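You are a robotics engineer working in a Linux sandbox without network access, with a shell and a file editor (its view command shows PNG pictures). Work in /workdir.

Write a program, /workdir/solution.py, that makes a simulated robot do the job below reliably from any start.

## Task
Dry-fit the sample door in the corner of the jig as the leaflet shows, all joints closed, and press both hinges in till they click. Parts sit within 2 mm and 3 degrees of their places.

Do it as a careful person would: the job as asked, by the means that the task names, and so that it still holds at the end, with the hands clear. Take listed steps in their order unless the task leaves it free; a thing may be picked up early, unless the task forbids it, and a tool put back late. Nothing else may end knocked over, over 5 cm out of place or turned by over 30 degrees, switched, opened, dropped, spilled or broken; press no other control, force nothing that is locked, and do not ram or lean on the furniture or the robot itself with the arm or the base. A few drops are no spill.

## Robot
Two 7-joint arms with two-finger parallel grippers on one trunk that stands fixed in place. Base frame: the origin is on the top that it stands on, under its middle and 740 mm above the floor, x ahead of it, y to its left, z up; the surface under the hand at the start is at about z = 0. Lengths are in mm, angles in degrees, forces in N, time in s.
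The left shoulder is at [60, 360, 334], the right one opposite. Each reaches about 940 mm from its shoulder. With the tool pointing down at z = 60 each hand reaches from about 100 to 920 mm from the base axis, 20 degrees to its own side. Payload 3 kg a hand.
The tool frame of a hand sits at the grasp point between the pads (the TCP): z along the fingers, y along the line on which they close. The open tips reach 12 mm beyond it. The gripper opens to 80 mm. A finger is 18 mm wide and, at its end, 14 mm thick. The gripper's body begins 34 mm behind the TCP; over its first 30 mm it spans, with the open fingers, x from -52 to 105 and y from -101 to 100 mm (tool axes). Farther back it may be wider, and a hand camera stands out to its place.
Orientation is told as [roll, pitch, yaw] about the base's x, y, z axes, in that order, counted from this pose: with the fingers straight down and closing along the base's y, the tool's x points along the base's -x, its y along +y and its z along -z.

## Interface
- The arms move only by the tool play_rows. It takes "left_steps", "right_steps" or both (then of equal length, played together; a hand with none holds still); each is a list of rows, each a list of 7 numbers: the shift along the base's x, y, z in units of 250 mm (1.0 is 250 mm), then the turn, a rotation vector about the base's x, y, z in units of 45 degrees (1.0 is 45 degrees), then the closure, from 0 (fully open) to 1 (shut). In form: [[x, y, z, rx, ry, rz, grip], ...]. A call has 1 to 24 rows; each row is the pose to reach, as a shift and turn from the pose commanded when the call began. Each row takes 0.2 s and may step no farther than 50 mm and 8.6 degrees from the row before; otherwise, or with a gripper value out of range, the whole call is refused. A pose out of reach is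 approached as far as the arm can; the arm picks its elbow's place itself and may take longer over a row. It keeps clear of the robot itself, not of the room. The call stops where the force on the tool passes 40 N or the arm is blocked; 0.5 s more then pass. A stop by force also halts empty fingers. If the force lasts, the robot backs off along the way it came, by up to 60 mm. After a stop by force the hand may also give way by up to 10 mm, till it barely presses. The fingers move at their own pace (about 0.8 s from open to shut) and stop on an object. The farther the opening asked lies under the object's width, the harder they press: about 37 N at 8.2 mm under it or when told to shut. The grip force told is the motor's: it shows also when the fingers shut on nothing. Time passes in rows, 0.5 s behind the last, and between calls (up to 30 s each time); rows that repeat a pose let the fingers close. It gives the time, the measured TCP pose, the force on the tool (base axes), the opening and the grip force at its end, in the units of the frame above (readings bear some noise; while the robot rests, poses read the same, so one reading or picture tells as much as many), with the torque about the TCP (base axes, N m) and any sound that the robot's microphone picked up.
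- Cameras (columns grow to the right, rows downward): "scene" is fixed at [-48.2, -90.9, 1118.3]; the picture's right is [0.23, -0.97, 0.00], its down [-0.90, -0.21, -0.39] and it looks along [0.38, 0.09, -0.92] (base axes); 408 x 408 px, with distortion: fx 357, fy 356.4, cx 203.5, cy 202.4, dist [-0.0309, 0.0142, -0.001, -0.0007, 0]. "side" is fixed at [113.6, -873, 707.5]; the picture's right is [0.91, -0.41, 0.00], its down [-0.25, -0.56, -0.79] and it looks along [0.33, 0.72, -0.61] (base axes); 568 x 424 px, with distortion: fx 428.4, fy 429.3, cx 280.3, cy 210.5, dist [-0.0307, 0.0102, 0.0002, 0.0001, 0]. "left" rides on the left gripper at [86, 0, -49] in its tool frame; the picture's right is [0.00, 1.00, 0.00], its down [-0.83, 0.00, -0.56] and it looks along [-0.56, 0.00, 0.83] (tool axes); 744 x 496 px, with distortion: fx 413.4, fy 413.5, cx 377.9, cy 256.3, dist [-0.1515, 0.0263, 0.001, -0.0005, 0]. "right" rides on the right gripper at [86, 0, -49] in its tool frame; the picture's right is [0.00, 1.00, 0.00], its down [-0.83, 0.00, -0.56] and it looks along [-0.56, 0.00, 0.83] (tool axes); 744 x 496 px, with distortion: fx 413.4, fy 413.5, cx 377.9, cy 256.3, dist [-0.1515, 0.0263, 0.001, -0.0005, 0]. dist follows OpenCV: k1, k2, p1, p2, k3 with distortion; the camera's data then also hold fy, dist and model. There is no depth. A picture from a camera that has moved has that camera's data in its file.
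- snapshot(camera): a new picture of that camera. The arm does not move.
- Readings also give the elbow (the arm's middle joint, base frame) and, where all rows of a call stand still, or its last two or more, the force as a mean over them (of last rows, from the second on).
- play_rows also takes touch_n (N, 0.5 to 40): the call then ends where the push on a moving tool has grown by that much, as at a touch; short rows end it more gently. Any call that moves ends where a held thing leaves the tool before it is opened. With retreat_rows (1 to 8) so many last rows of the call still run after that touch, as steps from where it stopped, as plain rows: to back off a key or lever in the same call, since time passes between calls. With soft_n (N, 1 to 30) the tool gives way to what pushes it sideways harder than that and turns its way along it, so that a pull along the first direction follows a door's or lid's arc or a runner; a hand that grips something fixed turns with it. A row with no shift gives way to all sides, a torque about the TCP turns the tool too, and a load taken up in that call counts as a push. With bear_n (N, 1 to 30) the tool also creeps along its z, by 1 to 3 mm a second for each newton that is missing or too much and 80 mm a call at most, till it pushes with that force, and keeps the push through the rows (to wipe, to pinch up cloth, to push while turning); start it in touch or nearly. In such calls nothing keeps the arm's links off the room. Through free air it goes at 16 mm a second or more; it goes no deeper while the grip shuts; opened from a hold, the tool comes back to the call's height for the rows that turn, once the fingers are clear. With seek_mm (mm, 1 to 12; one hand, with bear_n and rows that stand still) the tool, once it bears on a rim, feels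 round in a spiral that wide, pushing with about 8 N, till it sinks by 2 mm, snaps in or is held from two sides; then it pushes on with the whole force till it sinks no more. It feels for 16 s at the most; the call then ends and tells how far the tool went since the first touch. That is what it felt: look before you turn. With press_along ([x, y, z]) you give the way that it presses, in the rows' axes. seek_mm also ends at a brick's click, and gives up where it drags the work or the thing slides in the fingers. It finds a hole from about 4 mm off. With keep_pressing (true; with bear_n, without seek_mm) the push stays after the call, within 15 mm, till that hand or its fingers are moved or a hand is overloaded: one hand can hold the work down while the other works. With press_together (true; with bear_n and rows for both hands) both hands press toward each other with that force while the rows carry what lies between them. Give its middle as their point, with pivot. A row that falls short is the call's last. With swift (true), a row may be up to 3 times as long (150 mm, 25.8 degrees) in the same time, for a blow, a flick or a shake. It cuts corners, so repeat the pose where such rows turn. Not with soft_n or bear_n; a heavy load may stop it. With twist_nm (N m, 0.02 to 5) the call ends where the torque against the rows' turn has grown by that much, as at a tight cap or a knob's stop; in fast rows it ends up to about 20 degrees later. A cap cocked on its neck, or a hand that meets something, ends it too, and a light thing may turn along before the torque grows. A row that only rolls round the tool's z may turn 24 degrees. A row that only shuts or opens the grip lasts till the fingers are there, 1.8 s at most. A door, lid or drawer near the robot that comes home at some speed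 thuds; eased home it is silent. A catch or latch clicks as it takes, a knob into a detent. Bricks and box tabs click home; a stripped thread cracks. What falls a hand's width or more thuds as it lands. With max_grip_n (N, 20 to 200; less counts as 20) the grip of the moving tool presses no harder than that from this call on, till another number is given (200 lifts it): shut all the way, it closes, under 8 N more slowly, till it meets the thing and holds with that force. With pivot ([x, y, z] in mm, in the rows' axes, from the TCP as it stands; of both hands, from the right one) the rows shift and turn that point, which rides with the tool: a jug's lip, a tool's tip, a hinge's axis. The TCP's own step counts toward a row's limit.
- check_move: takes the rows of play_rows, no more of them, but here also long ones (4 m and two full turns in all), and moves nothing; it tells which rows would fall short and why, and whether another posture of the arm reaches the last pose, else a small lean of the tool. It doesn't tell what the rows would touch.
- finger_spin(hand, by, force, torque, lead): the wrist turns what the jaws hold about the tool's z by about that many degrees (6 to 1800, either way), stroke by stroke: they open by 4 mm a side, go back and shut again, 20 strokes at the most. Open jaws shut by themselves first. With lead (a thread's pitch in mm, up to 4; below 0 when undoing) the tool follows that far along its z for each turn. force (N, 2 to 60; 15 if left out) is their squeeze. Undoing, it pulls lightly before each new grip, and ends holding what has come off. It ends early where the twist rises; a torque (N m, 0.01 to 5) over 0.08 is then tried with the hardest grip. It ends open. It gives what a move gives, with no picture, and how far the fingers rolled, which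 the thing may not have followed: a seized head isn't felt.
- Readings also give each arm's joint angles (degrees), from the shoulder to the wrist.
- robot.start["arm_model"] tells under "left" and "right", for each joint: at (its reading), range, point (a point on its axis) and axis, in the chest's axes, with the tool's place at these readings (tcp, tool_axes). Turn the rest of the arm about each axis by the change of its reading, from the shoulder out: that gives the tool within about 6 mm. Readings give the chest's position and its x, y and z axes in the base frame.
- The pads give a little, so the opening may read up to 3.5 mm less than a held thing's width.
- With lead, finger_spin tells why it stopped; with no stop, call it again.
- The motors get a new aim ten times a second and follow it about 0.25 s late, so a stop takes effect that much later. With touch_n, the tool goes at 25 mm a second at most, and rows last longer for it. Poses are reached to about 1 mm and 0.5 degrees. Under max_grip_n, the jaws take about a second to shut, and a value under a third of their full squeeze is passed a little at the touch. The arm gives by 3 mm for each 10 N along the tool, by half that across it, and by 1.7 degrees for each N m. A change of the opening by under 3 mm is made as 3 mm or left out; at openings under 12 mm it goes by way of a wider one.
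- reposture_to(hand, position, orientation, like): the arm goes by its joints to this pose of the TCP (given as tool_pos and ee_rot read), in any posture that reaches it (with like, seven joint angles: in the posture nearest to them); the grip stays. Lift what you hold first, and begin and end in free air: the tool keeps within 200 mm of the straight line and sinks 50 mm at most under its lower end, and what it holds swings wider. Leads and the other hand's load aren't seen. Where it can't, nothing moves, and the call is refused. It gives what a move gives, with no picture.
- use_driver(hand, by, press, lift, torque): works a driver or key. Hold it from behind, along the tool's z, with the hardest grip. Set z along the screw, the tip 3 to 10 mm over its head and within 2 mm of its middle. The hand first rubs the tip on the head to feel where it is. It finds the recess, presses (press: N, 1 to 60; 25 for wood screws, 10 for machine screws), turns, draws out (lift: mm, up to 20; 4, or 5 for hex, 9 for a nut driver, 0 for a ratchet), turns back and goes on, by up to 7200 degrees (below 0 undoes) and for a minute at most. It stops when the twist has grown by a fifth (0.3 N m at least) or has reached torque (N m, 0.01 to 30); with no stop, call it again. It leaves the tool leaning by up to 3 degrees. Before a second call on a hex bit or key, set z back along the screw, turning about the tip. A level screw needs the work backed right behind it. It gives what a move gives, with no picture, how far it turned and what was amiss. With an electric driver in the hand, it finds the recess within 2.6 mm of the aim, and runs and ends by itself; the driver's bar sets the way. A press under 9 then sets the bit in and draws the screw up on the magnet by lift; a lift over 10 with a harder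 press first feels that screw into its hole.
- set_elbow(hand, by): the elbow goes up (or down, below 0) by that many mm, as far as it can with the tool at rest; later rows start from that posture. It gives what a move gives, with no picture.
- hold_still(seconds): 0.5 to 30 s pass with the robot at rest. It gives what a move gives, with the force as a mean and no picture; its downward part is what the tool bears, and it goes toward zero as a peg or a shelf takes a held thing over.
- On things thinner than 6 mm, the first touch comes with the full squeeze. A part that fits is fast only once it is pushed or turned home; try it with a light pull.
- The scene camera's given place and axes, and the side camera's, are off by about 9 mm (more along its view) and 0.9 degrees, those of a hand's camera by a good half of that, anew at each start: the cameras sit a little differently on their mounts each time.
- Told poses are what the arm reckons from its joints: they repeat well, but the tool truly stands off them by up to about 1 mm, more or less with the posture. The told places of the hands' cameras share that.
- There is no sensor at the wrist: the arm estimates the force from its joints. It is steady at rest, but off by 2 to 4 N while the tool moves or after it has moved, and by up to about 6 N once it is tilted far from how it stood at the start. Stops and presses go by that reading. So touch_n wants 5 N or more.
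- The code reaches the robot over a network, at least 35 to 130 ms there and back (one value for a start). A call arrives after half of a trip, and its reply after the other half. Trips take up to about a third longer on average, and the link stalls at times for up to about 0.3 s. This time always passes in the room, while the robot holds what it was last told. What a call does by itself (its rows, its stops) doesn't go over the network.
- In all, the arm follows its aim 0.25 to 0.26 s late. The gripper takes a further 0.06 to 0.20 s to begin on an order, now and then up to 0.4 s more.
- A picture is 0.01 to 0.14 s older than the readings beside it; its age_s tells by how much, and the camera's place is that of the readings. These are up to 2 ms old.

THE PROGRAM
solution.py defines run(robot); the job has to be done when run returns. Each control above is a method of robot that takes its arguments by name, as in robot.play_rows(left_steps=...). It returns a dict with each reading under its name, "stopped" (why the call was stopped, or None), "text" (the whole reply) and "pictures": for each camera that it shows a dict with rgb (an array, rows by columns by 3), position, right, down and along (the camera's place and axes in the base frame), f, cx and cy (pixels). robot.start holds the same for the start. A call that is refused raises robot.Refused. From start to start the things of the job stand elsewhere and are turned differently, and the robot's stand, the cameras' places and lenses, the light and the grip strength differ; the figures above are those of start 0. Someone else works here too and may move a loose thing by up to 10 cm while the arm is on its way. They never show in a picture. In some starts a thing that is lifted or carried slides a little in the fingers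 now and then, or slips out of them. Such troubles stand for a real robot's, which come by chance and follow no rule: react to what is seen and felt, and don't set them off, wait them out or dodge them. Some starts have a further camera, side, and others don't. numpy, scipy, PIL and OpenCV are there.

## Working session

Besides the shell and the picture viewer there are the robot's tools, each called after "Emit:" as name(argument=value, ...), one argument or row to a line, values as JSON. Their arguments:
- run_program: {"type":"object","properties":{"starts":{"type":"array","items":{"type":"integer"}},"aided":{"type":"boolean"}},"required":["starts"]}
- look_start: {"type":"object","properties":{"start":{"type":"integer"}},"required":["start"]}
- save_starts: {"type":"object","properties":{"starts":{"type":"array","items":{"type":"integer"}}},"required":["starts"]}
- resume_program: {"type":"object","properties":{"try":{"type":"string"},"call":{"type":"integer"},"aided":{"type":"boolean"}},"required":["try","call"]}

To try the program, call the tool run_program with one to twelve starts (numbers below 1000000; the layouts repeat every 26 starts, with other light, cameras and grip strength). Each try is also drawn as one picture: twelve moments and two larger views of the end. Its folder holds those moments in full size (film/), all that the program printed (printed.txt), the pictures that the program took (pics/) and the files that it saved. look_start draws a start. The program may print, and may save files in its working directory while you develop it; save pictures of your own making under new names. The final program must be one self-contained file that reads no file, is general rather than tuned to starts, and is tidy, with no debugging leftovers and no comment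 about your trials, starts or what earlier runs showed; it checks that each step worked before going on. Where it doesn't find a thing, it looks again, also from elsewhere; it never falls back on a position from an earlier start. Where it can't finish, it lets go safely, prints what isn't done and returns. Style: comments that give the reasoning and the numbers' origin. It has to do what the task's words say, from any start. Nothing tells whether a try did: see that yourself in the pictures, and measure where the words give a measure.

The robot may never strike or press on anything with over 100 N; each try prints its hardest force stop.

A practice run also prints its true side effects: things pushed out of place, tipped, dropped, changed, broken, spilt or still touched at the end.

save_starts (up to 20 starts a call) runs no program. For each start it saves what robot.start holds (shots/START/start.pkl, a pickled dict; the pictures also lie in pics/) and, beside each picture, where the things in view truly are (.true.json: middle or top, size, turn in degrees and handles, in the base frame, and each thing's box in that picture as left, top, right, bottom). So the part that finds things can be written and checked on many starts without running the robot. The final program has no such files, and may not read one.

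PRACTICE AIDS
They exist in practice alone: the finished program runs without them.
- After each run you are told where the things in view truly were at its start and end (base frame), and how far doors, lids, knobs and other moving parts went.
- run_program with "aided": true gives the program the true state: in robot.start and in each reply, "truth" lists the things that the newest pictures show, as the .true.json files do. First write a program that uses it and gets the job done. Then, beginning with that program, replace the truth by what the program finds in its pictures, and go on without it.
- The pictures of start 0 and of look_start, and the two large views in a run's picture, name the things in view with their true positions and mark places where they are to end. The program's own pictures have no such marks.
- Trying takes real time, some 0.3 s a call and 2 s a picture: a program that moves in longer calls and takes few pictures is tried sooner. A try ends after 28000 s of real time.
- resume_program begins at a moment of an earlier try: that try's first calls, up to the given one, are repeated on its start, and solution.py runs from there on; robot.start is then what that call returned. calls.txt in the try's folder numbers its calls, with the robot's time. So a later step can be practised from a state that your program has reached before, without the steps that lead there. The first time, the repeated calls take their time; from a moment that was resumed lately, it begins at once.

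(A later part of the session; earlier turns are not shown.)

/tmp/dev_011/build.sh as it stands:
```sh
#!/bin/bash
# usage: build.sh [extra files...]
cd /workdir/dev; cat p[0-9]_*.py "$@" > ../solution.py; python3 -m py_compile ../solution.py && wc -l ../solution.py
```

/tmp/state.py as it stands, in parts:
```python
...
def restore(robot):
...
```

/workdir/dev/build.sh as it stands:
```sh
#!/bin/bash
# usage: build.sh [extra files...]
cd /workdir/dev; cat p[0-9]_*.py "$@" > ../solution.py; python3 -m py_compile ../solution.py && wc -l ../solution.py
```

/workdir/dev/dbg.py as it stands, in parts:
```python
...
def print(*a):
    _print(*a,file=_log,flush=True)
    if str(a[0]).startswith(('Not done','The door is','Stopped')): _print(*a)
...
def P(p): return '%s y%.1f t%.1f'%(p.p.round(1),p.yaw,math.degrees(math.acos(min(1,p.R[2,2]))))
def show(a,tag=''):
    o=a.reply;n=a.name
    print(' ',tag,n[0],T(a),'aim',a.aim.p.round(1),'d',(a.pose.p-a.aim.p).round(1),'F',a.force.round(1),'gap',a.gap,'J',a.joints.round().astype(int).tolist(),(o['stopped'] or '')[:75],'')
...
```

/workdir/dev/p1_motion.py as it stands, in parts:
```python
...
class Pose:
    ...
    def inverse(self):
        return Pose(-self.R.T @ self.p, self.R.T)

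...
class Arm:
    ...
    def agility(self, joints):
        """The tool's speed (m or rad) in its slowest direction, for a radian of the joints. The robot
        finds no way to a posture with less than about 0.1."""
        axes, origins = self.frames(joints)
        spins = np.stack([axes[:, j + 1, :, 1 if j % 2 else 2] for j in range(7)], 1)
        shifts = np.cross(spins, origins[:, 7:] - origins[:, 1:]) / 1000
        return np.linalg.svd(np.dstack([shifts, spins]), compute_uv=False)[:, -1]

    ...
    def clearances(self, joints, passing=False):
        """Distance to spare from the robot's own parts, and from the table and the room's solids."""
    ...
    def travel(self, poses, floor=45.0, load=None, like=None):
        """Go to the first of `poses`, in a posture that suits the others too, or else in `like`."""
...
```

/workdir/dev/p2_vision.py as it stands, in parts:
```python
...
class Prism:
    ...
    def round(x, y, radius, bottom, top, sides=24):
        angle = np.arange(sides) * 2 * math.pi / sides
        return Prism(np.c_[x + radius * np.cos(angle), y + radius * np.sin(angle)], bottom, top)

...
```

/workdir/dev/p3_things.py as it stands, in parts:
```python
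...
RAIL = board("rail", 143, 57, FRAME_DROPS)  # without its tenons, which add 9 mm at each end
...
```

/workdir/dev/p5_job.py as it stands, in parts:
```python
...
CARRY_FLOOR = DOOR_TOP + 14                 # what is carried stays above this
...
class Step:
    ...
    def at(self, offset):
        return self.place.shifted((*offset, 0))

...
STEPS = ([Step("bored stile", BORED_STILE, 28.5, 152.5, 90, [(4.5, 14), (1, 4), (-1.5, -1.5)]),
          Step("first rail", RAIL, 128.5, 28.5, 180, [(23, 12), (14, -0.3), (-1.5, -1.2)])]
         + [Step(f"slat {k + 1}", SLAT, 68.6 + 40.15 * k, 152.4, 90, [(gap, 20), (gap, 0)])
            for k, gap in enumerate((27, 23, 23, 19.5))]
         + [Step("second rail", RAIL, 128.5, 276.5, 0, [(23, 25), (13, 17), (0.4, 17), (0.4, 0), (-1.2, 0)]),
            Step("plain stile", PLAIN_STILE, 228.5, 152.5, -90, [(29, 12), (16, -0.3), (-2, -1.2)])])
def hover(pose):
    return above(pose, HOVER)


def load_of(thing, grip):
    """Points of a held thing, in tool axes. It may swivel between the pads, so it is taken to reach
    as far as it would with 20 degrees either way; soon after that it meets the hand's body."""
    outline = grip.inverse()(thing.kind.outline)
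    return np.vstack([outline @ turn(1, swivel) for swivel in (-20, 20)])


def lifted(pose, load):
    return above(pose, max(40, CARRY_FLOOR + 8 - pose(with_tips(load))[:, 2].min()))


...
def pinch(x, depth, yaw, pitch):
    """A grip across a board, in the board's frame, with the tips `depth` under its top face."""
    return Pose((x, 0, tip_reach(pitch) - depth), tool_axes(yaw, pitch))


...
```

View /workdir/runs/042_start183/film.png

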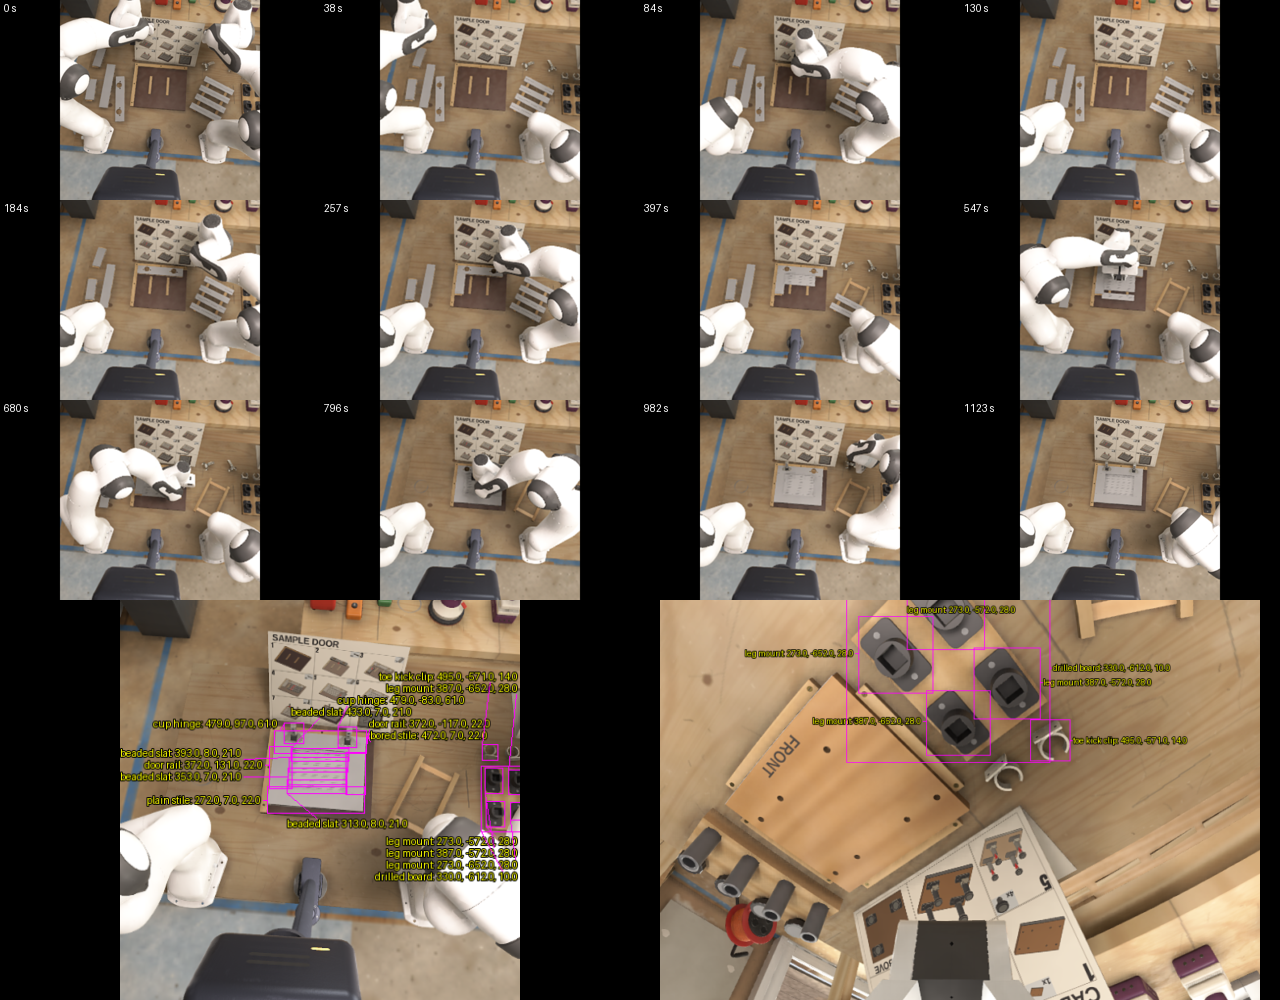

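```bash
cd /workdir; python3 dev/mkres.py 41_178 56 > /tmp/state.py; cat > /tmp/m5.py <<'E'
def run(robot):
    j=restore(robot);j.get_ready=lambda:None
    a=j.busy;show(a,'begin');print('agility',a.agility(a.joints[None]).round(3).tolist(),a.clearances(a.joints[None]),P(a.pose))
    thing=min((t for t in j.loose if t.kind is RAIL),key=lambda t:np.linalg.norm(t.pose.p[:2]-(272,-260)))
    a.closure=1.0;j.target=thing
    best=None
    for yaw in (0,180):
      for pitch in (0,12,-10,18,24,34,-20):
        g=pinch(-45 if 0 else 0,8,yaw,pitch);p=a.pose*g.inverse()
        if best is None or p.R[2,2]>best[0]: best=(p.R[2,2],g)
    grip=best[1];load=load_of(thing,grip);put=STEPS[6].at(STEPS[6].way[0])*grip
    try: a.travel([lifted(put,load),put,hover(put)],CARRY_FLOOR,load)
    except Trouble: pass
    show(a,'end')
E
dev/build.sh dbg.py /tmp/state.py /tmp/m5.py
```

```text
2132 ../solution.py
```

Emit:
resume_program(
  try="041_start178",
  call=368,
)

```text
start 178: the program ran to its end; ended at 596 s after 10 calls; force stops 0; side effects: sd rail is still touched; picture: runs/043_start178/film.png
truly, at the start (base frame, mm): bored stile middle [353.0, 350.0, 10.0], turned 1.0 degrees; door rail middle [228.0, 519.0, 10.0], turned -12.0 degrees; door rail middle [414.0, 513.0, 10.0], turned 9.0 degrees; plain stile middle [409.0, 425.0, 10.0], turned 0.0 degrees; beaded slat middle [191.0, -250.0, 15.0], turned -91.0 degrees; beaded slat middle [261.0, -254.0, 15.0], turned -93.0 degrees; beaded slat middle [331.0, -255.0, 15.0], turned -91.0 degrees; beaded slat middle [401.0, -259.0, 15.0], turned -93.0 degrees; cup hinge middle [611.0, -328.0, 9.0], turned 88.0 degrees; cup hinge middle [515.0, -188.0, 9.0], turned 116.0 degrees; leaflet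 middle [643.0, 101.0, 133.0], turned -90.0 degrees; palm sander switch middle [898.0, -318.0, 223.0], turned to -0.0 degrees (shut 0.0, open 50.0); battery pack middle [930.0, -280.0, 297.0], turned -130.0 degrees; palm sander middle [957.0, -247.0, 221.0], turned -130.0 degrees; sander pad middle [930.0, -280.0, 166.0], turned to -0.0 degrees (shut 0.0, open 360.0); moisture meter power button middle [895.0, 30.0, 191.0], slid to -0.0 (shut 0.0, open 3.0)
truly, at the end (base frame, mm): bored stile middle [472.0, 107.0, 22.0], turned -90.0 degrees; door rail middle [352.0, -43.0, 86.0], turned -180.0 degrees; door rail middle [372.0, 231.0, 22.0], turned 0.0 degrees; plain stile middle [409.0, 425.0, 10.0], turned 0.0 degrees; beaded slat middle [313.0, 106.0, 21.0], turned 90.0 degrees; beaded slat middle [353.0, 106.0, 21.0], turned 90.0 degrees; beaded slat middle [393.0, 108.0, 21.0], turned -90.0 degrees; beaded slat middle [433.0, 107.0, 21.0], turned -90.0 degrees; cup hinge middle [611.0, -328.0, 9.0], turned 88.0 degrees; cup hinge middle [515.0, -188.0, 9.0], turned 116.0 degrees; slat rest middle [296.0, -254.0, 6.0], turned -92.0 degrees; leaflet middle [643.0, 101.0, 133.0], turned -90.0 degrees; leg mount middle [387.0, -552.0, 28.0], turned 0.0 degrees; leg mount middle [273.0, -552.0, 28.0], turned 0.0 degrees; leg mount middle [387.0, -472.0, 28.0], turned 0.0 degrees; leg mount middle [273.0, -472.0, 28.0], turned 0.0 degrees
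truly, parts that move: palm sander switch turns from 0 (shut) to 50 (open) degrees: -0 at the start, -0 to -0 on the way, -0 at the end; sander pad turns from 0 (shut) to 360 (open) degrees: -0 at the start, -0 to -0 on the way, -0 at the end; moisture meter power button slides from 0 (shut) to 3 (open) mm: -0 at the start, -0 to -0 on the way, -0 at the end; line laser switch turns from 0 (shut) to 50 (open) degrees: -0 at the start, -0 to -0 on the way, -0 at the end
```

```bash
cd /workdir; cut -c1-220 runs/043_start178/log.txt | head -40
```

```text
  begin l t584 aim [127.4 111.5 145.1] d [0. 0. 0.] F [ 0.4 -0.4 -0.5] gap 56.4 J [75, 1, -60, 156, -104, -11, 4]  
agility [0.008] (array([27.7]), array([146.5])) [127.4 111.5 145.1] y-119.6 t157.2
  REFUSED l [75, 1, -60, 156, -104, -11, 4] [65, 4, -41, 152, -72, 7, -37] own 73 room 125 it found no way there; nothing moved
  REFUSED l [75, 1, -60, 156, -104, -11, 4] [55, 7, -23, 147, -39, 26, -77] own 132 room 100 it found no way there; nothing moved
  REFUSED l [75, 1, -60, 156, -104, -11, 4] [45, 9, -5, 142, -7, 44, -117] own 138 room 106 it found no way there; nothing moved
  REFUSED l [75, 1, -60, 156, -104, -11, 4] [48, 17, 5, 134, 11, 36, -137] own 110 room 72 it found no way there; nothing moved
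  end l t596 aim [151.5 301.5 100.4] d [-0.1  0.2  0.1] F [0.4 0.8 2. ] gap 56.4 J [18, 21, 33, 134, -6, 35, -124]  
```

```bash
cd /workdir; cp -r dev/old41 /tmp/old41_bak; mkdir -p dev/old44; cp dev/p[0-9]_*.py dev/old44/; dev/build.sh dbg.py
```

```text
2102 ../solution.py
```

Emit:
run_program(
  starts=[188,189,190,191,192,193,194,195,196,197,198,199],
)

```text
start 188: the program ran to its end; ended at 1010 s after 662 calls; force stops 0; side effects: none; picture: runs/044_start188/film.png
truly, at the start (base frame, mm): bored stile middle [383.0, 346.0, 10.0], turned 0.0 degrees; door rail middle [303.0, 554.0, 10.0], turned 0.0 degrees; door rail middle [552.0, 469.0, 10.0], turned -5.0 degrees; plain stile middle [300.0, 449.0, 10.0], turned 2.0 degrees; beaded slat middle [229.0, -258.0, 15.0], turned -90.0 degrees; beaded slat middle [299.0, -261.0, 15.0], turned -92.0 degrees; beaded slat middle [369.0, -261.0, 15.0], turned -90.0 degrees; beaded slat middle [439.0, -264.0, 15.0], turned -92.0 degrees; cup hinge middle [534.0, -327.0, 9.0], turned -136.0 degrees; cup hinge middle [645.0, -206.0, 9.0], turned 31.0 degrees; leaflet middle [654.0, 103.0, 133.0], turned -90.0 degrees; slat rest middle [334.0, -260.0, 6.0], turned -91.0 degrees; toe kick clip middle [495.0, -471.0, 14.0], turned -96.0 degrees; leg mount middle [387.0, -472.0, 28.0], turned 0.0 degrees; toe kick clip middle [495.0, -553.0, 14.0], turned -82.0 degrees; leg mount middle [273.0, -472.0, 28.0], turned 0.0 degrees
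truly, at the end (base frame, mm): bored stile middle [472.0, 107.0, 22.0], turned -90.0 degrees; door rail middle [372.0, -16.0, 22.0], turned 180.0 degrees; door rail middle [372.0, 231.0, 22.0], turned 0.0 degrees; plain stile middle [272.0, 107.0, 22.0], turned 90.0 degrees; beaded slat middle [313.0, 107.0, 21.0], turned 90.0 degrees; beaded slat middle [353.0, 108.0, 21.0], turned -90.0 degrees; beaded slat middle [393.0, 107.0, 21.0], turned -90.0 degrees; beaded slat middle [433.0, 107.0, 21.0], turned -90.0 degrees; cup hinge middle [479.0, 197.0, 61.0], turned -90.0 degrees; cup hinge middle [479.0, 17.0, 61.0], turned -90.0 degrees; leg mount middle [387.0, -552.0, 28.0], turned 0.0 degrees; leg mount middle [273.0, -552.0, 28.0], turned 0.0 degrees; leg mount middle [387.0, -472.0, 28.0], turned 0.0 degrees; leg mount middle [273.0, -472.0, 28.0], turned 0.0 degrees; drilled board middle [330.0, -512.0, 10.0], turned -90.0 degrees; toe kick clip middle [495.0, -553.0, 14.0], turned -82.0 degrees
truly, parts that move: sander pad turns from 0 (shut) to 360 (open) degrees: -0 at the start, -0 to -0 on the way, -0 at the end; moisture meter power button slides from 0 (shut) to 3 (open) mm: -0 at the start, -0 to -0 on the way, -0 at the end; laser measure read button slides from 0 (shut) to 3 (open) mm: -0 at the start, -0 to -0 on the way, -0 at the end
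The door is closed and both hinges have clicked in.

start 189: the program ran to its end; ended at 971 s after 639 calls; force stops 0; side effects: none; picture: runs/044_start189/film.png
truly, at the start (base frame, mm): bored stile middle [344.0, 334.0, 10.0], turned 1.0 degrees; door rail middle [304.0, 532.0, 10.0], turned -11.0 degrees; door rail middle [507.0, 540.0, 10.0], turned -7.0 degrees; plain stile middle [456.0, 439.0, 10.0], turned 2.0 degrees; beaded slat middle [151.0, -222.0, 15.0], turned -85.0 degrees; beaded slat middle [221.0, -218.0, 15.0], turned -86.0 degrees; beaded slat middle [291.0, -210.0, 15.0], turned -85.0 degrees; beaded slat middle [361.0, -206.0, 15.0], turned -86.0 degrees; cup hinge middle [609.0, -187.0, 9.0], turned -53.0 degrees; cup hinge middle [463.0, -221.0, 9.0], turned -43.0 degrees; leaflet middle [648.0, 121.0, 133.0], turned -90.0 degrees; moisture meter power button middle [895.0, 30.0, 191.0], slid to -0.0 (shut 0.0, open 3.0); slat rest middle [256.0, -213.0, 6.0], turned -85.0 degrees; palm sander switch middle [899.0, -317.0, 223.0], turned to -0.0 degrees (shut 0.0, open 50.0); battery pack middle [930.0, -280.0, 297.0], turned -130.0 degrees; palm sander middle [957.0, -247.0, 221.0], turned -130.0 degrees
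truly, at the end (base frame, mm): bored stile middle [472.0, 107.0, 22.0], turned -90.0 degrees; door rail middle [372.0, -17.0, 22.0], turned -180.0 degrees; door rail middle [372.0, 231.0, 22.0], turned 0.0 degrees; plain stile middle [272.0, 107.0, 22.0], turned 90.0 degrees; beaded slat middle [313.0, 106.0, 21.0], turned 90.0 degrees; beaded slat middle [353.0, 106.0, 21.0], turned 90.0 degrees; beaded slat middle [393.0, 107.0, 21.0], turned -90.0 degrees; beaded slat middle [433.0, 107.0, 21.0], turned -90.0 degrees; cup hinge middle [479.0, 17.0, 61.0], turned -90.0 degrees; cup hinge middle [479.0, 197.0, 61.0], turned -90.0 degrees; leg mount middle [273.0, -552.0, 28.0], turned 0.0 degrees; leg mount middle [387.0, -552.0, 28.0], turned 0.0 degrees; leg mount middle [273.0, -472.0, 28.0], turned 0.0 degrees; leg mount middle [387.0, -472.0, 28.0], turned 0.0 degrees; drilled board middle [330.0, -512.0, 10.0], turned -90.0 degrees; toe kick clip middle [495.0, -552.0, 14.0], turned -82.0 degrees
truly, parts that move: moisture meter power button slides from 0 (shut) to 3 (open) mm: -0 at the start, -0 to -0 on the way, -0 at the end; palm sander switch turns from 0 (shut) to 50 (open) degrees: -0 at the start, -0 to -0 on the way, -0 at the end; line laser switch turns from 0 (shut) to 50 (open) degrees: -0 at the start, -0 to -0 on the way, -0 at the end; sander pad turns from 0 (shut) to 360 (open) degrees: -0 at the start, -0 to -0 on the way, -0 at the end; laser measure read button slides from 0 (shut) to 3 (open) mm: -0 at the start, -0 to -0 on the way, -0 at the end
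The door is closed and both hinges have clicked in.

start 190: the program ran to its end; ended at 1052 s after 701 calls; force stops 0; side effects: none; picture: runs/044_start190/film.png
truly, at the start (base frame, mm): bored stile middle [370.0, 356.0, 10.0], turned 3.0 degrees; door rail middle [227.0, 545.0, 10.0], turned -175.0 degrees; door rail middle [455.0, 522.0, 10.0], turned 0.0 degrees; plain stile middle [377.0, 438.0, 10.0], turned -1.0 degrees; beaded slat middle [216.0, -297.0, 15.0], turned -63.0 degrees; beaded slat middle [279.0, -267.0, 15.0], turned -64.0 degrees; beaded slat middle [341.0, -234.0, 15.0], turned -63.0 degrees; beaded slat middle [404.0, -204.0, 15.0], turned -64.0 degrees; cup hinge middle [670.0, -181.0, 9.0], turned -119.0 degrees; cup hinge middle [619.0, -309.0, 9.0], turned 40.0 degrees; leaflet middle [654.0, 103.0, 133.0], turned -90.0 degrees; palm sander switch middle [898.0, -318.0, 223.0], turned to -0.0 degrees (shut 0.0, open 50.0); palm sander middle [957.0, -247.0, 221.0], turned -130.0 degrees; sander pad middle [930.0, -280.0, 166.0], turned to -0.0 degrees (shut 0.0, open 360.0); line laser switch middle [915.0, 140.0, 273.0], turned to -0.0 degrees (shut 0.0, open 50.0); line laser middle [920.0, 135.0, 211.0], turned -90.0 degrees
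truly, at the end (base frame, mm): bored stile middle [473.0, 107.0, 22.0], turned -90.0 degrees; door rail middle [372.0, -17.0, 22.0], turned -180.0 degrees; door rail middle [373.0, 231.0, 22.0], turned 0.0 degrees; plain stile middle [272.0, 106.0, 22.0], turned 90.0 degrees; beaded slat middle [311.0, 107.0, 21.0], turned 90.0 degrees; beaded slat middle [353.0, 108.0, 21.0], turned -90.0 degrees; beaded slat middle [393.0, 107.0, 21.0], turned -90.0 degrees; beaded slat middle [433.0, 106.0, 21.0], turned -90.0 degrees; cup hinge middle [479.0, 17.0, 61.0], turned -90.0 degrees; cup hinge middle [479.0, 197.0, 61.0], turned -90.0 degrees; leg mount middle [273.0, -552.0, 28.0], turned 0.0 degrees; leg mount middle [387.0, -552.0, 28.0], turned 0.0 degrees; leg mount middle [273.0, -472.0, 28.0], turned 0.0 degrees; leg mount middle [387.0, -472.0, 28.0], turned 0.0 degrees; drilled board middle [330.0, -512.0, 10.0], turned -90.0 degrees; toe kick clip middle [495.0, -553.0, 14.0], turned -82.0 degrees
truly, parts that move: palm sander switch turns from 0 (shut) to 50 (open) degrees: -0 at the start, -0 to -0 on the way, -0 at the end; sander pad turns from 0 (shut) to 360 (open) degrees: -0 at the start, -0 to -0 on the way, -0 at the end; line laser switch turns from 0 (shut) to 50 (open) degrees: -0 at the start, -0 to -0 on the way, -0 at the end; moisture meter power button slides from 0 (shut) to 3 (open) mm: -0 at the start, -0 to -0 on the way, -0 at the end; laser measure read button slides from 0 (shut) to 3 (open) mm: -0 at the start, -0 to -0 on the way, -0 at the end
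The door is closed and both hinges have clicked in.

start 191: the program ran to its end; ended at 995 s after 662 calls; force stops 0; side effects: none; picture: runs/044_start191/film.png
truly, at the start (base frame, mm): bored stile middle [310.0, 357.0, 10.0], turned 0.0 degrees; door rail middle [193.0, 535.0, 10.0], turned 0.0 degrees; door rail middle [558.0, 482.0, 10.0], turned 108.0 degrees; plain stile middle [300.0, 435.0, 10.0], turned 2.0 degrees; beaded slat middle [151.0, -209.0, 15.0], turned -96.0 degrees; beaded slat middle [220.0, -219.0, 15.0], turned -97.0 degrees; beaded slat middle [290.0, -225.0, 15.0], turned -96.0 degrees; beaded slat middle [359.0, -235.0, 15.0], turned -97.0 degrees; cup hinge middle [528.0, -205.0, 9.0], turned 149.0 degrees; cup hinge middle [552.0, -338.0, 9.0], turned 158.0 degrees; sander pad middle [880.0, -280.0, 166.0], turned to -0.0 degrees (shut 0.0, open 360.0); palm sander middle [907.0, -247.0, 221.0], turned -130.0 degrees; leaflet middle [604.0, 103.0, 133.0], turned -90.0 degrees; toe kick clip middle [445.0, -471.0, 14.0], turned -96.0 degrees; laser measure middle [930.0, -70.0, 173.0], turned 0.0 degrees; moisture meter middle [876.0, 30.0, 174.0], turned 0.0 degrees
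truly, at the end (base frame, mm): bored stile middle [422.0, 107.0, 22.0], turned -90.0 degrees; door rail middle [322.0, -16.0, 22.0], turned -180.0 degrees; door rail middle [322.0, 231.0, 22.0], turned 0.0 degrees; plain stile middle [222.0, 107.0, 22.0], turned 90.0 degrees; beaded slat middle [263.0, 107.0, 21.0], turned 91.0 degrees; beaded slat middle [303.0, 107.0, 21.0], turned 91.0 degrees; beaded slat middle [343.0, 107.0, 21.0], turned -89.0 degrees; beaded slat middle [383.0, 107.0, 21.0], turned -89.0 degrees; cup hinge middle [429.0, 17.0, 61.0], turned -90.0 degrees; cup hinge middle [429.0, 197.0, 61.0], turned -90.0 degrees; leg mount middle [337.0, -552.0, 28.0], turned 0.0 degrees; leg mount middle [223.0, -552.0, 28.0], turned 0.0 degrees; leg mount middle [337.0, -472.0, 28.0], turned 0.0 degrees; drilled board middle [280.0, -512.0, 10.0], turned -90.0 degrees; toe kick clip middle [445.0, -553.0, 14.0], turned -82.0 degrees; leg mount middle [223.0, -472.0, 28.0], turned 0.0 degrees
truly, parts that move: sander pad turns from 0 (shut) to 360 (open) degrees: -0 at the start, -0 to -0 on the way, -0 at the end; line laser switch turns from 0 (shut) to 50 (open) degrees: -0 at the start, -0 to -0 on the way, -0 at the end; moisture meter power button slides from 0 (shut) to 3 (open) mm: -0 at the start, -0 to -0 on the way, -0 at the end
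The door is closed and both hinges have clicked in.

start 192: the program ran to its end; ended at 1159 s after 760 calls; force stops 0; side effects: none; picture: runs/044_start192/film.png
truly, at the start (base frame, mm): bored stile middle [462.0, 301.0, 10.0], turned -1.0 degrees; door rail middle [223.0, 468.0, 10.0], turned -5.0 degrees; door rail middle [521.0, 463.0, 10.0], turned 179.0 degrees; plain stile middle [377.0, 388.0, 10.0], turned 0.0 degrees; beaded slat middle [187.0, -242.0, 15.0], turned -114.0 degrees; beaded slat middle [250.0, -274.0, 15.0], turned -116.0 degrees; beaded slat middle [314.0, -302.0, 15.0], turned -114.0 degrees; beaded slat middle [377.0, -333.0, 15.0], turned -116.0 degrees; cup hinge middle [609.0, -261.0, 9.0], turned -75.0 degrees; cup hinge middle [539.0, -423.0, 9.0], turned -79.0 degrees; leaflet middle [647.0, 29.0, 133.0], turned -91.0 degrees; line laser middle [920.0, 85.0, 211.0], turned -90.0 degrees; slat rest middle [282.0, -287.0, 6.0], turned -115.0 degrees; toe kick clip middle [495.0, -521.0, 14.0], turned -96.0 degrees; moisture meter power button middle [895.0, -20.0, 191.0], slid to -0.0 (shut 0.0, open 3.0); leg mount middle [387.0, -522.0, 28.0], turned 0.0 degrees
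truly, at the end (base frame, mm): bored stile middle [472.0, 57.0, 22.0], turned -90.0 degrees; door rail middle [372.0, -66.0, 22.0], turned -180.0 degrees; door rail middle [372.0, 181.0, 22.0], turned 0.0 degrees; plain stile middle [272.0, 56.0, 22.0], turned 90.0 degrees; beaded slat middle [312.0, 58.0, 21.0], turned 90.0 degrees; beaded slat middle [353.0, 58.0, 21.0], turned 90.0 degrees; beaded slat middle [393.0, 58.0, 21.0], turned -90.0 degrees; beaded slat middle [434.0, 57.0, 21.0], turned -90.0 degrees; cup hinge middle [479.0, -33.0, 61.0], turned -90.0 degrees; cup hinge middle [479.0, 147.0, 61.0], turned -90.0 degrees; leg mount middle [273.0, -602.0, 28.0], turned 0.0 degrees; leg mount middle [387.0, -602.0, 28.0], turned 0.0 degrees; leg mount middle [273.0, -522.0, 28.0], turned 0.0 degrees; leg mount middle [387.0, -522.0, 28.0], turned 0.0 degrees; drilled board middle [330.0, -562.0, 10.0], turned -90.0 degrees; toe kick clip middle [495.0, -602.0, 14.0], turned -82.0 degrees
truly, parts that move: moisture meter power button slides from 0 (shut) to 3 (open) mm: -0 at the start, -0 to -0 on the way, -0 at the end; palm sander switch turns from 0 (shut) to 50 (open) degrees: -0 at the start, -0 to -0 on the way, -0 at the end; sander pad turns from 0 (shut) to 360 (open) degrees: -0 at the start, -0 to -0 on the way, -0 at the end
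The door is closed and both hinges have clicked in.

start 193: the program ran to its end; ended at 968 s after 623 calls; force stops 0; side effects: none; picture: runs/044_start193/film.png
truly, at the start (base frame, mm): bored stile middle [308.0, 369.0, 10.0], turned 4.0 degrees; door rail middle [264.0, 542.0, 10.0], turned -6.0 degrees; door rail middle [592.0, 432.0, 10.0], turned -15.0 degrees; plain stile middle [276.0, 453.0, 10.0], turned 1.0 degrees; beaded slat middle [212.0, -232.0, 15.0], turned -98.0 degrees; beaded slat middle [281.0, -244.0, 15.0], turned -99.0 degrees; beaded slat middle [350.0, -253.0, 15.0], turned -98.0 degrees; beaded slat middle [419.0, -266.0, 15.0], turned -99.0 degrees; cup hinge middle [514.0, -395.0, 9.0], turned -97.0 degrees; cup hinge middle [632.0, -223.0, 9.0], turned -40.0 degrees; leaflet middle [654.0, 103.0, 133.0], turned -90.0 degrees; palm sander switch middle [898.0, -318.0, 223.0], turned to -0.0 degrees (shut 0.0, open 50.0); line laser switch middle [915.0, 140.0, 273.0], turned to -0.0 degrees (shut 0.0, open 50.0); battery pack middle [930.0, -280.0, 297.0], turned -130.0 degrees; line laser middle [920.0, 135.0, 211.0], turned -90.0 degrees; palm sander middle [957.0, -247.0, 221.0], turned -130.0 degrees
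truly, at the end (base frame, mm): bored stile middle [472.0, 107.0, 22.0], turned -90.0 degrees; door rail middle [372.0, -17.0, 22.0], turned -180.0 degrees; door rail middle [372.0, 231.0, 22.0], turned 0.0 degrees; plain stile middle [272.0, 107.0, 22.0], turned 90.0 degrees; beaded slat middle [313.0, 106.0, 21.0], turned 90.0 degrees; beaded slat middle [353.0, 108.0, 21.0], turned -90.0 degrees; beaded slat middle [393.0, 108.0, 21.0], turned -90.0 degrees; beaded slat middle [433.0, 107.0, 21.0], turned -90.0 degrees; cup hinge middle [479.0, 197.0, 61.0], turned -90.0 degrees; cup hinge middle [479.0, 17.0, 61.0], turned -90.0 degrees; leg mount middle [387.0, -552.0, 28.0], turned 0.0 degrees; leg mount middle [273.0, -552.0, 28.0], turned 0.0 degrees; leg mount middle [387.0, -472.0, 28.0], turned 0.0 degrees; leg mount middle [273.0, -472.0, 28.0], turned 0.0 degrees; drilled board middle [330.0, -512.0, 10.0], turned -90.0 degrees; toe kick clip middle [495.0, -553.0, 14.0], turned -82.0 degrees
truly, parts that move: palm sander switch turns from 0 (shut) to 50 (open) degrees: -0 at the start, -0 to -0 on the way, -0 at the end; line laser switch turns from 0 (shut) to 50 (open) degrees: -0 at the start, -0 to -0 on the way, -0 at the end; sander pad turns from 0 (shut) to 360 (open) degrees: -0 at the start, -0 to -0 on the way, -0 at the end; moisture meter power button slides from 0 (shut) to 3 (open) mm: -0 at the start, -0 to -0 on the way, -0 at the end
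The door is closed and both hinges have clicked in.

start 194: the program ran to its end; ended at 986 s after 654 calls; force stops 0; side effects: none; picture: runs/044_start194/film.png
truly, at the start (base frame, mm): bored stile middle [370.0, 249.0, 10.0], turned -1.0 degrees; door rail middle [312.0, 437.0, 10.0], turned -7.0 degrees; door rail middle [617.0, 366.0, 10.0], turned 77.0 degrees; plain stile middle [377.0, 347.0, 10.0], turned 3.0 degrees; beaded slat middle [245.0, -317.0, 15.0], turned -91.0 degrees; beaded slat middle [315.0, -321.0, 15.0], turned -92.0 degrees; beaded slat middle [385.0, -321.0, 15.0], turned -91.0 degrees; beaded slat middle [455.0, -325.0, 15.0], turned -92.0 degrees; cup hinge middle [592.0, -255.0, 9.0], turned 39.0 degrees; cup hinge middle [554.0, -327.0, 9.0], turned -23.0 degrees; leaflet middle [654.0, 3.0, 133.0], turned -90.0 degrees; line laser middle [920.0, 35.0, 211.0], turned -90.0 degrees; moisture meter power button middle [895.0, -70.0, 191.0], slid to -0.0 (shut 0.0, open 3.0); moisture meter middle [926.0, -70.0, 174.0], turned 0.0 degrees; slat rest middle [350.0, -320.0, 6.0], turned -92.0 degrees; palm sander switch middle [898.0, -418.0, 223.0], turned to -0.0 degrees (shut 0.0, open 50.0)
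truly, at the end (base frame, mm): bored stile middle [472.0, 6.0, 22.0], turned -90.0 degrees; door rail middle [372.0, -118.0, 22.0], turned 180.0 degrees; door rail middle [372.0, 131.0, 22.0], turned 0.0 degrees; plain stile middle [272.0, 7.0, 22.0], turned 90.0 degrees; beaded slat middle [312.0, 8.0, 21.0], turned 91.0 degrees; beaded slat middle [352.0, 8.0, 21.0], turned -89.0 degrees; beaded slat middle [393.0, 8.0, 21.0], turned -89.0 degrees; beaded slat middle [433.0, 8.0, 21.0], turned -89.0 degrees; cup hinge middle [479.0, -84.0, 61.0], turned -89.0 degrees; cup hinge middle [479.0, 96.0, 61.0], turned -90.0 degrees; leg mount middle [387.0, -572.0, 28.0], turned 0.0 degrees; leg mount middle [273.0, -572.0, 28.0], turned 0.0 degrees; leg mount middle [387.0, -652.0, 28.0], turned 0.0 degrees; leg mount middle [273.0, -652.0, 28.0], turned 0.0 degrees; drilled board middle [330.0, -612.0, 10.0], turned -90.0 degrees; toe kick clip middle [495.0, -571.0, 14.0], turned -96.0 degrees
truly, parts that move: moisture meter power button slides from 0 (shut) to 3 (open) mm: -0 at the start, -0 to -0 on the way, -0 at the end; palm sander switch turns from 0 (shut) to 50 (open) degrees: -0 at the start, -0 to -0 on the way, -0 at the end; sander pad turns from 0 (shut) to 360 (open) degrees: -0 at the start, -0 to -0 on the way, -0 at the end; laser measure read button slides from 0 (shut) to 3 (open) mm: -0 at the start, -0 to -0 on the way, -0 at the end
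The door is closed and both hinges have clicked in.

start 195: the program ran to its end; ended at 934 s after 627 calls; force stops 0; side effects: none; picture: runs/044_start195/film.png
truly, at the start (base frame, mm): bored stile middle [375.0, 348.0, 10.0], turned 1.0 degrees; door rail middle [237.0, 523.0, 10.0], turned 3.0 degrees; door rail middle [554.0, 545.0, 10.0], turned -13.0 degrees; plain stile middle [421.0, 434.0, 10.0], turned 4.0 degrees; beaded slat middle [211.0, -200.0, 15.0], turned -103.0 degrees; beaded slat middle [279.0, -218.0, 15.0], turned -104.0 degrees; beaded slat middle [347.0, -233.0, 15.0], turned -103.0 degrees; beaded slat middle [415.0, -251.0, 15.0], turned -104.0 degrees; cup hinge middle [547.0, -217.0, 9.0], turned 91.0 degrees; cup hinge middle [587.0, -347.0, 9.0], turned 77.0 degrees; leaflet middle [644.0, 78.0, 133.0], turned -91.0 degrees; slat rest middle [313.0, -225.0, 6.0], turned -104.0 degrees; palm sander switch middle [899.0, -317.0, 223.0], turned to -0.0 degrees (shut 0.0, open 50.0); moisture meter power button middle [895.0, 30.0, 191.0], slid to -0.0 (shut 0.0, open 3.0); battery pack middle [930.0, -280.0, 297.0], turned -130.0 degrees; line laser switch middle [915.0, 140.0, 273.0], turned to -0.0 degrees (shut 0.0, open 50.0)
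truly, at the end (base frame, mm): bored stile middle [472.0, 107.0, 22.0], turned -90.0 degrees; door rail middle [372.0, -17.0, 22.0], turned -180.0 degrees; door rail middle [372.0, 231.0, 22.0], turned 0.0 degrees; plain stile middle [272.0, 107.0, 22.0], turned 90.0 degrees; beaded slat middle [312.0, 107.0, 21.0], turned 90.0 degrees; beaded slat middle [353.0, 106.0, 21.0], turned -90.0 degrees; beaded slat middle [393.0, 107.0, 21.0], turned -90.0 degrees; beaded slat middle [433.0, 108.0, 21.0], turned -90.0 degrees; cup hinge middle [479.0, 17.0, 61.0], turned -90.0 degrees; cup hinge middle [479.0, 197.0, 61.0], turned -90.0 degrees; leg mount middle [273.0, -552.0, 28.0], turned 0.0 degrees; leg mount middle [387.0, -552.0, 28.0], turned 0.0 degrees; leg mount middle [273.0, -472.0, 28.0], turned 0.0 degrees; leg mount middle [387.0, -472.0, 28.0], turned 0.0 degrees; drilled board middle [330.0, -512.0, 10.0], turned -90.0 degrees; toe kick clip middle [495.0, -552.0, 14.0], turned -82.0 degrees
truly, parts that move: palm sander switch turns from 0 (shut) to 50 (open) degrees: -0 at the start, -0 to -0 on the way, -0 at the end; moisture meter power button slides from 0 (shut) to 3 (open) mm: -0 at the start, -0 to -0 on the way, -0 at the end; line laser switch turns from 0 (shut) to 50 (open) degrees: -0 at the start, -0 to -0 on the way, -0 at the end; sander pad turns from 0 (shut) to 360 (open) degrees: -0 at the start, -0 to -0 on the way, -0 at the end; laser measure read button slides from 0 (shut) to 3 (open) mm: -0 at the start, -0 to -0 on the way, -0 at the end
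The door is closed and both hinges have clicked in.

start 196: the program ran to its end; ended at 998 s after 649 calls; force stops 0; side effects: none; picture: runs/044_start196/film.png
truly, at the start (base frame, mm): bored stile middle [375.0, 348.0, 10.0], turned 1.0 degrees; door rail middle [172.0, 493.0, 10.0], turned 135.0 degrees; door rail middle [603.0, 524.0, 10.0], turned -2.0 degrees; plain stile middle [425.0, 426.0, 10.0], turned 0.0 degrees; beaded slat middle [213.0, -218.0, 15.0], turned -104.0 degrees; beaded slat middle [280.0, -237.0, 15.0], turned -105.0 degrees; beaded slat middle [348.0, -253.0, 15.0], turned -104.0 degrees; beaded slat middle [415.0, -273.0, 15.0], turned -105.0 degrees; cup hinge middle [606.0, -175.0, 9.0], turned 87.0 degrees; cup hinge middle [545.0, -278.0, 9.0], turned 83.0 degrees; palm sander middle [957.0, -247.0, 221.0], turned -130.0 degrees; sander pad middle [930.0, -280.0, 166.0], turned to -0.0 degrees (shut 0.0, open 360.0); leaflet middle [650.0, 102.0, 133.0], turned -89.0 degrees; toe kick clip middle [495.0, -471.0, 14.0], turned -96.0 degrees; moisture meter power button middle [895.0, 30.0, 191.0], slid to -0.0 (shut 0.0, open 3.0); laser measure read button middle [960.0, -70.0, 189.0], slid to -0.0 (shut 0.0, open 3.0)
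truly, at the end (base frame, mm): bored stile middle [472.0, 107.0, 22.0], turned -90.0 degrees; door rail middle [372.0, -17.0, 22.0], turned 180.0 degrees; door rail middle [372.0, 231.0, 22.0], turned 0.0 degrees; plain stile middle [272.0, 107.0, 22.0], turned 90.0 degrees; beaded slat middle [313.0, 106.0, 21.0], turned 90.0 degrees; beaded slat middle [353.0, 106.0, 21.0], turned -90.0 degrees; beaded slat middle [394.0, 107.0, 21.0], turned -90.0 degrees; beaded slat middle [434.0, 107.0, 21.0], turned -90.0 degrees; cup hinge middle [479.0, 17.0, 61.0], turned -90.0 degrees; cup hinge middle [479.0, 197.0, 61.0], turned -90.0 degrees; leg mount middle [387.0, -552.0, 28.0], turned 0.0 degrees; leg mount middle [273.0, -552.0, 28.0], turned 0.0 degrees; leg mount middle [387.0, -472.0, 28.0], turned 0.0 degrees; leg mount middle [273.0, -472.0, 28.0], turned 0.0 degrees; drilled board middle [330.0, -512.0, 10.0], turned -90.0 degrees; toe kick clip middle [495.0, -553.0, 14.0], turned -82.0 degrees
truly, parts that move: sander pad turns from 0 (shut) to 360 (open) degrees: -0 at the start, -0 to -0 on the way, -0 at the end; moisture meter power button slides from 0 (shut) to 3 (open) mm: -0 at the start, -0 to -0 on the way, -0 at the end; laser measure read button slides from 0 (shut) to 3 (open) mm: -0 at the start, -0 to -0 on the way, -0 at the end; line laser switch turns from 0 (shut) to 50 (open) degrees: -0 at the start, -0 to -0 on the way, -0 at the end
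The door is closed and both hinges have clicked in.

start 197: the program ran to its end; ended at 1008 s after 649 calls; force stops 1, the hardest at 40 N; side effects: none; picture: runs/044_start197/film.png
truly, at the start (base frame, mm): bored stile middle [285.0, 297.0, 10.0], turned 6.0 degrees; door rail middle [163.0, 508.0, 10.0], turned 5.0 degrees; door rail middle [403.0, 485.0, 10.0], turned 0.0 degrees; plain stile middle [372.0, 395.0, 10.0], turned -2.0 degrees; beaded slat middle [203.0, -269.0, 15.0], turned -105.0 degrees; beaded slat middle [270.0, -290.0, 15.0], turned -106.0 degrees; beaded slat middle [338.0, -307.0, 15.0], turned -105.0 degrees; beaded slat middle [405.0, -328.0, 15.0], turned -106.0 degrees; cup hinge middle [531.0, -369.0, 9.0], turned -107.0 degrees; cup hinge middle [527.0, -258.0, 9.0], turned -58.0 degrees; palm sander switch middle [849.0, -367.0, 223.0], turned to -0.0 degrees (shut 0.0, open 50.0); battery pack middle [880.0, -330.0, 297.0], turned -130.0 degrees; palm sander middle [907.0, -297.0, 221.0], turned -130.0 degrees; sander pad middle [880.0, -330.0, 166.0], turned to -0.0 degrees (shut 0.0, open 360.0); leaflet middle [594.0, 53.0, 133.0], turned -90.0 degrees; bench driver middle [887.0, -520.0, 299.0], turned 0.0 degrees
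truly, at the end (base frame, mm): bored stile middle [422.0, 57.0, 22.0], turned -90.0 degrees; door rail middle [322.0, -66.0, 22.0], turned -180.0 degrees; door rail middle [322.0, 181.0, 22.0], turned 0.0 degrees; plain stile middle [222.0, 57.0, 22.0], turned 90.0 degrees; beaded slat middle [262.0, 58.0, 21.0], turned 90.0 degrees; beaded slat middle [303.0, 58.0, 21.0], turned 90.0 degrees; beaded slat middle [343.0, 58.0, 21.0], turned -90.0 degrees; beaded slat middle [383.0, 57.0, 21.0], turned -90.0 degrees; cup hinge middle [429.0, 147.0, 61.0], turned -90.0 degrees; cup hinge middle [429.0, -33.0, 61.0], turned -90.0 degrees; leg mount middle [337.0, -602.0, 28.0], turned 0.0 degrees; leg mount middle [337.0, -522.0, 28.0], turned 0.0 degrees; leg mount middle [223.0, -602.0, 28.0], turned 0.0 degrees; leg mount middle [223.0, -522.0, 28.0], turned 0.0 degrees; drilled board middle [280.0, -562.0, 10.0], turned -90.0 degrees; toe kick clip middle [445.0, -602.0, 14.0], turned -82.0 degrees
truly, parts that move: palm sander switch turns from 0 (shut) to 50 (open) degrees: -0 at the start, -0 to -0 on the way, -0 at the end; sander pad turns from 0 (shut) to 360 (open) degrees: -0 at the start, -0 to -0 on the way, -0 at the end; moisture meter power button slides from 0 (shut) to 3 (open) mm: -0 at the start, -0 to -0 on the way, -0 at the end; line laser switch turns from 0 (shut) to 50 (open) degrees: -0 at the start, -0 to -0 on the way, -0 at the end; laser measure read button slides from 0 (shut) to 3 (open) mm: -0 at the start, -0 to -0 on the way, -0 at the end
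The door is closed and both hinges have clicked in.

start 198: the program ran to its end; ended at 1061 s after 684 calls; force stops 0; side effects: none; picture: runs/044_start198/film.png
truly, at the start (base frame, mm): bored stile middle [377.0, 336.0, 10.0], turned 3.0 degrees; door rail middle [238.0, 531.0, 10.0], turned 5.0 degrees; door rail middle [616.0, 459.0, 10.0], turned -89.0 degrees; plain stile middle [385.0, 448.0, 10.0], turned 0.0 degrees; beaded slat middle [193.0, -193.0, 15.0], turned -99.0 degrees; beaded slat middle [262.0, -206.0, 15.0], turned -100.0 degrees; beaded slat middle [331.0, -216.0, 15.0], turned -99.0 degrees; beaded slat middle [400.0, -229.0, 15.0], turned -100.0 degrees; cup hinge middle [622.0, -181.0, 9.0], turned 123.0 degrees; cup hinge middle [490.0, -364.0, 9.0], turned -179.0 degrees; palm sander switch middle [898.0, -318.0, 223.0], turned to -0.0 degrees (shut 0.0, open 50.0); leaflet middle [654.0, 103.0, 133.0], turned -90.0 degrees; battery pack middle [930.0, -280.0, 297.0], turned -130.0 degrees; palm sander middle [957.0, -247.0, 221.0], turned -130.0 degrees; sander pad middle [930.0, -280.0, 166.0], turned to -0.0 degrees (shut 0.0, open 360.0); laser measure read button middle [960.0, -70.0, 189.0], slid to -0.0 (shut 0.0, open 3.0)
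truly, at the end (base frame, mm): bored stile middle [472.0, 107.0, 22.0], turned -90.0 degrees; door rail middle [372.0, -17.0, 22.0], turned 180.0 degrees; door rail middle [372.0, 231.0, 22.0], turned 0.0 degrees; plain stile middle [272.0, 107.0, 22.0], turned 90.0 degrees; beaded slat middle [313.0, 107.0, 21.0], turned 90.0 degrees; beaded slat middle [353.0, 108.0, 21.0], turned -90.0 degrees; beaded slat middle [393.0, 107.0, 21.0], turned -90.0 degrees; beaded slat middle [433.0, 107.0, 21.0], turned -90.0 degrees; cup hinge middle [479.0, 17.0, 61.0], turned -90.0 degrees; cup hinge middle [479.0, 197.0, 61.0], turned -91.0 degrees; leg mount middle [273.0, -552.0, 28.0], turned 0.0 degrees; leg mount middle [387.0, -552.0, 28.0], turned 0.0 degrees; leg mount middle [273.0, -472.0, 28.0], turned 0.0 degrees; leg mount middle [387.0, -472.0, 28.0], turned 0.0 degrees; drilled board middle [330.0, -512.0, 10.0], turned -90.0 degrees; toe kick clip middle [495.0, -553.0, 14.0], turned -82.0 degrees
truly, parts that move: palm sander switch turns from 0 (shut) to 50 (open) degrees: -0 at the start, -0 to -0 on the way, -0 at the end; sander pad turns from 0 (shut) to 360 (open) degrees: -0 at the start, -0 to -0 on the way, -0 at the end; laser measure read button slides from 0 (shut) to 3 (open) mm: -0 at the start, -0 to -0 on the way, -0 at the end; moisture meter power button slides from 0 (shut) to 3 (open) mm: -0 at the start, -0 to -0 on the way, -0 at the end; line laser switch turns from 0 (shut) to 50 (open) degrees: -0 at the start, -0 to -0 on the way, -0 at the end
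The door is closed and both hinges have clicked in.

start 199: the program ran to its end; ended at 1263 s after 756 calls; force stops 0; side effects: none; picture: runs/044_start199/film.png
truly, at the start (base frame, mm): bored stile middle [320.0, 343.0, 10.0], turned 1.0 degrees; door rail middle [284.0, 548.0, 10.0], turned -1.0 degrees; door rail middle [463.0, 541.0, 10.0], turned -2.0 degrees; plain stile middle [478.0, 445.0, 10.0], turned -2.0 degrees; beaded slat middle [191.0, -232.0, 15.0], turned -85.0 degrees; beaded slat middle [261.0, -228.0, 15.0], turned -86.0 degrees; beaded slat middle [331.0, -220.0, 15.0], turned -85.0 degrees; beaded slat middle [401.0, -216.0, 15.0], turned -86.0 degrees; cup hinge middle [639.0, -182.0, 9.0], turned -102.0 degrees; cup hinge middle [504.0, -210.0, 9.0], turned -124.0 degrees; leaflet middle [645.0, 95.0, 133.0], turned -89.0 degrees; slat rest middle [296.0, -223.0, 6.0], turned -85.0 degrees; toe kick clip middle [495.0, -471.0, 14.0], turned -96.0 degrees; leg mount middle [387.0, -472.0, 28.0], turned 0.0 degrees; moisture meter power button middle [895.0, 30.0, 191.0], slid to -0.0 (shut 0.0, open 3.0); palm sander switch middle [899.0, -317.0, 223.0], turned to -0.0 degrees (shut 0.0, open 50.0)
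truly, at the end (base frame, mm): bored stile middle [472.0, 107.0, 22.0], turned -90.0 degrees; door rail middle [372.0, -17.0, 22.0], turned -180.0 degrees; door rail middle [372.0, 231.0, 22.0], turned 0.0 degrees; plain stile middle [272.0, 107.0, 22.0], turned 90.0 degrees; beaded slat middle [313.0, 107.0, 21.0], turned 90.0 degrees; beaded slat middle [353.0, 107.0, 21.0], turned -90.0 degrees; beaded slat middle [393.0, 108.0, 21.0], turned -90.0 degrees; beaded slat middle [433.0, 107.0, 21.0], turned -90.0 degrees; cup hinge middle [479.0, 17.0, 61.0], turned -90.0 degrees; cup hinge middle [479.0, 197.0, 61.0], turned -90.0 degrees; leg mount middle [273.0, -552.0, 28.0], turned 0.0 degrees; leg mount middle [387.0, -552.0, 28.0], turned 0.0 degrees; leg mount middle [273.0, -472.0, 28.0], turned 0.0 degrees; leg mount middle [387.0, -472.0, 28.0], turned 0.0 degrees; drilled board middle [330.0, -512.0, 10.0], turned -90.0 degrees; toe kick clip middle [495.0, -552.0, 14.0], turned -82.0 degrees
truly, parts that move: moisture meter power button slides from 0 (shut) to 3 (open) mm: -0 at the start, -0 to -0 on the way, -0 at the end; palm sander switch turns from 0 (shut) to 50 (open) degrees: -0 at the start, -0 to -0 on the way, -0 at the end; line laser switch turns from 0 (shut) to 50 (open) degrees: -0 at the start, -0 to -0 on the way, -0 at the end; sander pad turns from 0 (shut) to 360 (open) degrees: -0 at the start, -0 to -0 on the way, -0 at the end
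The door is closed and both hinges have clicked in.
```

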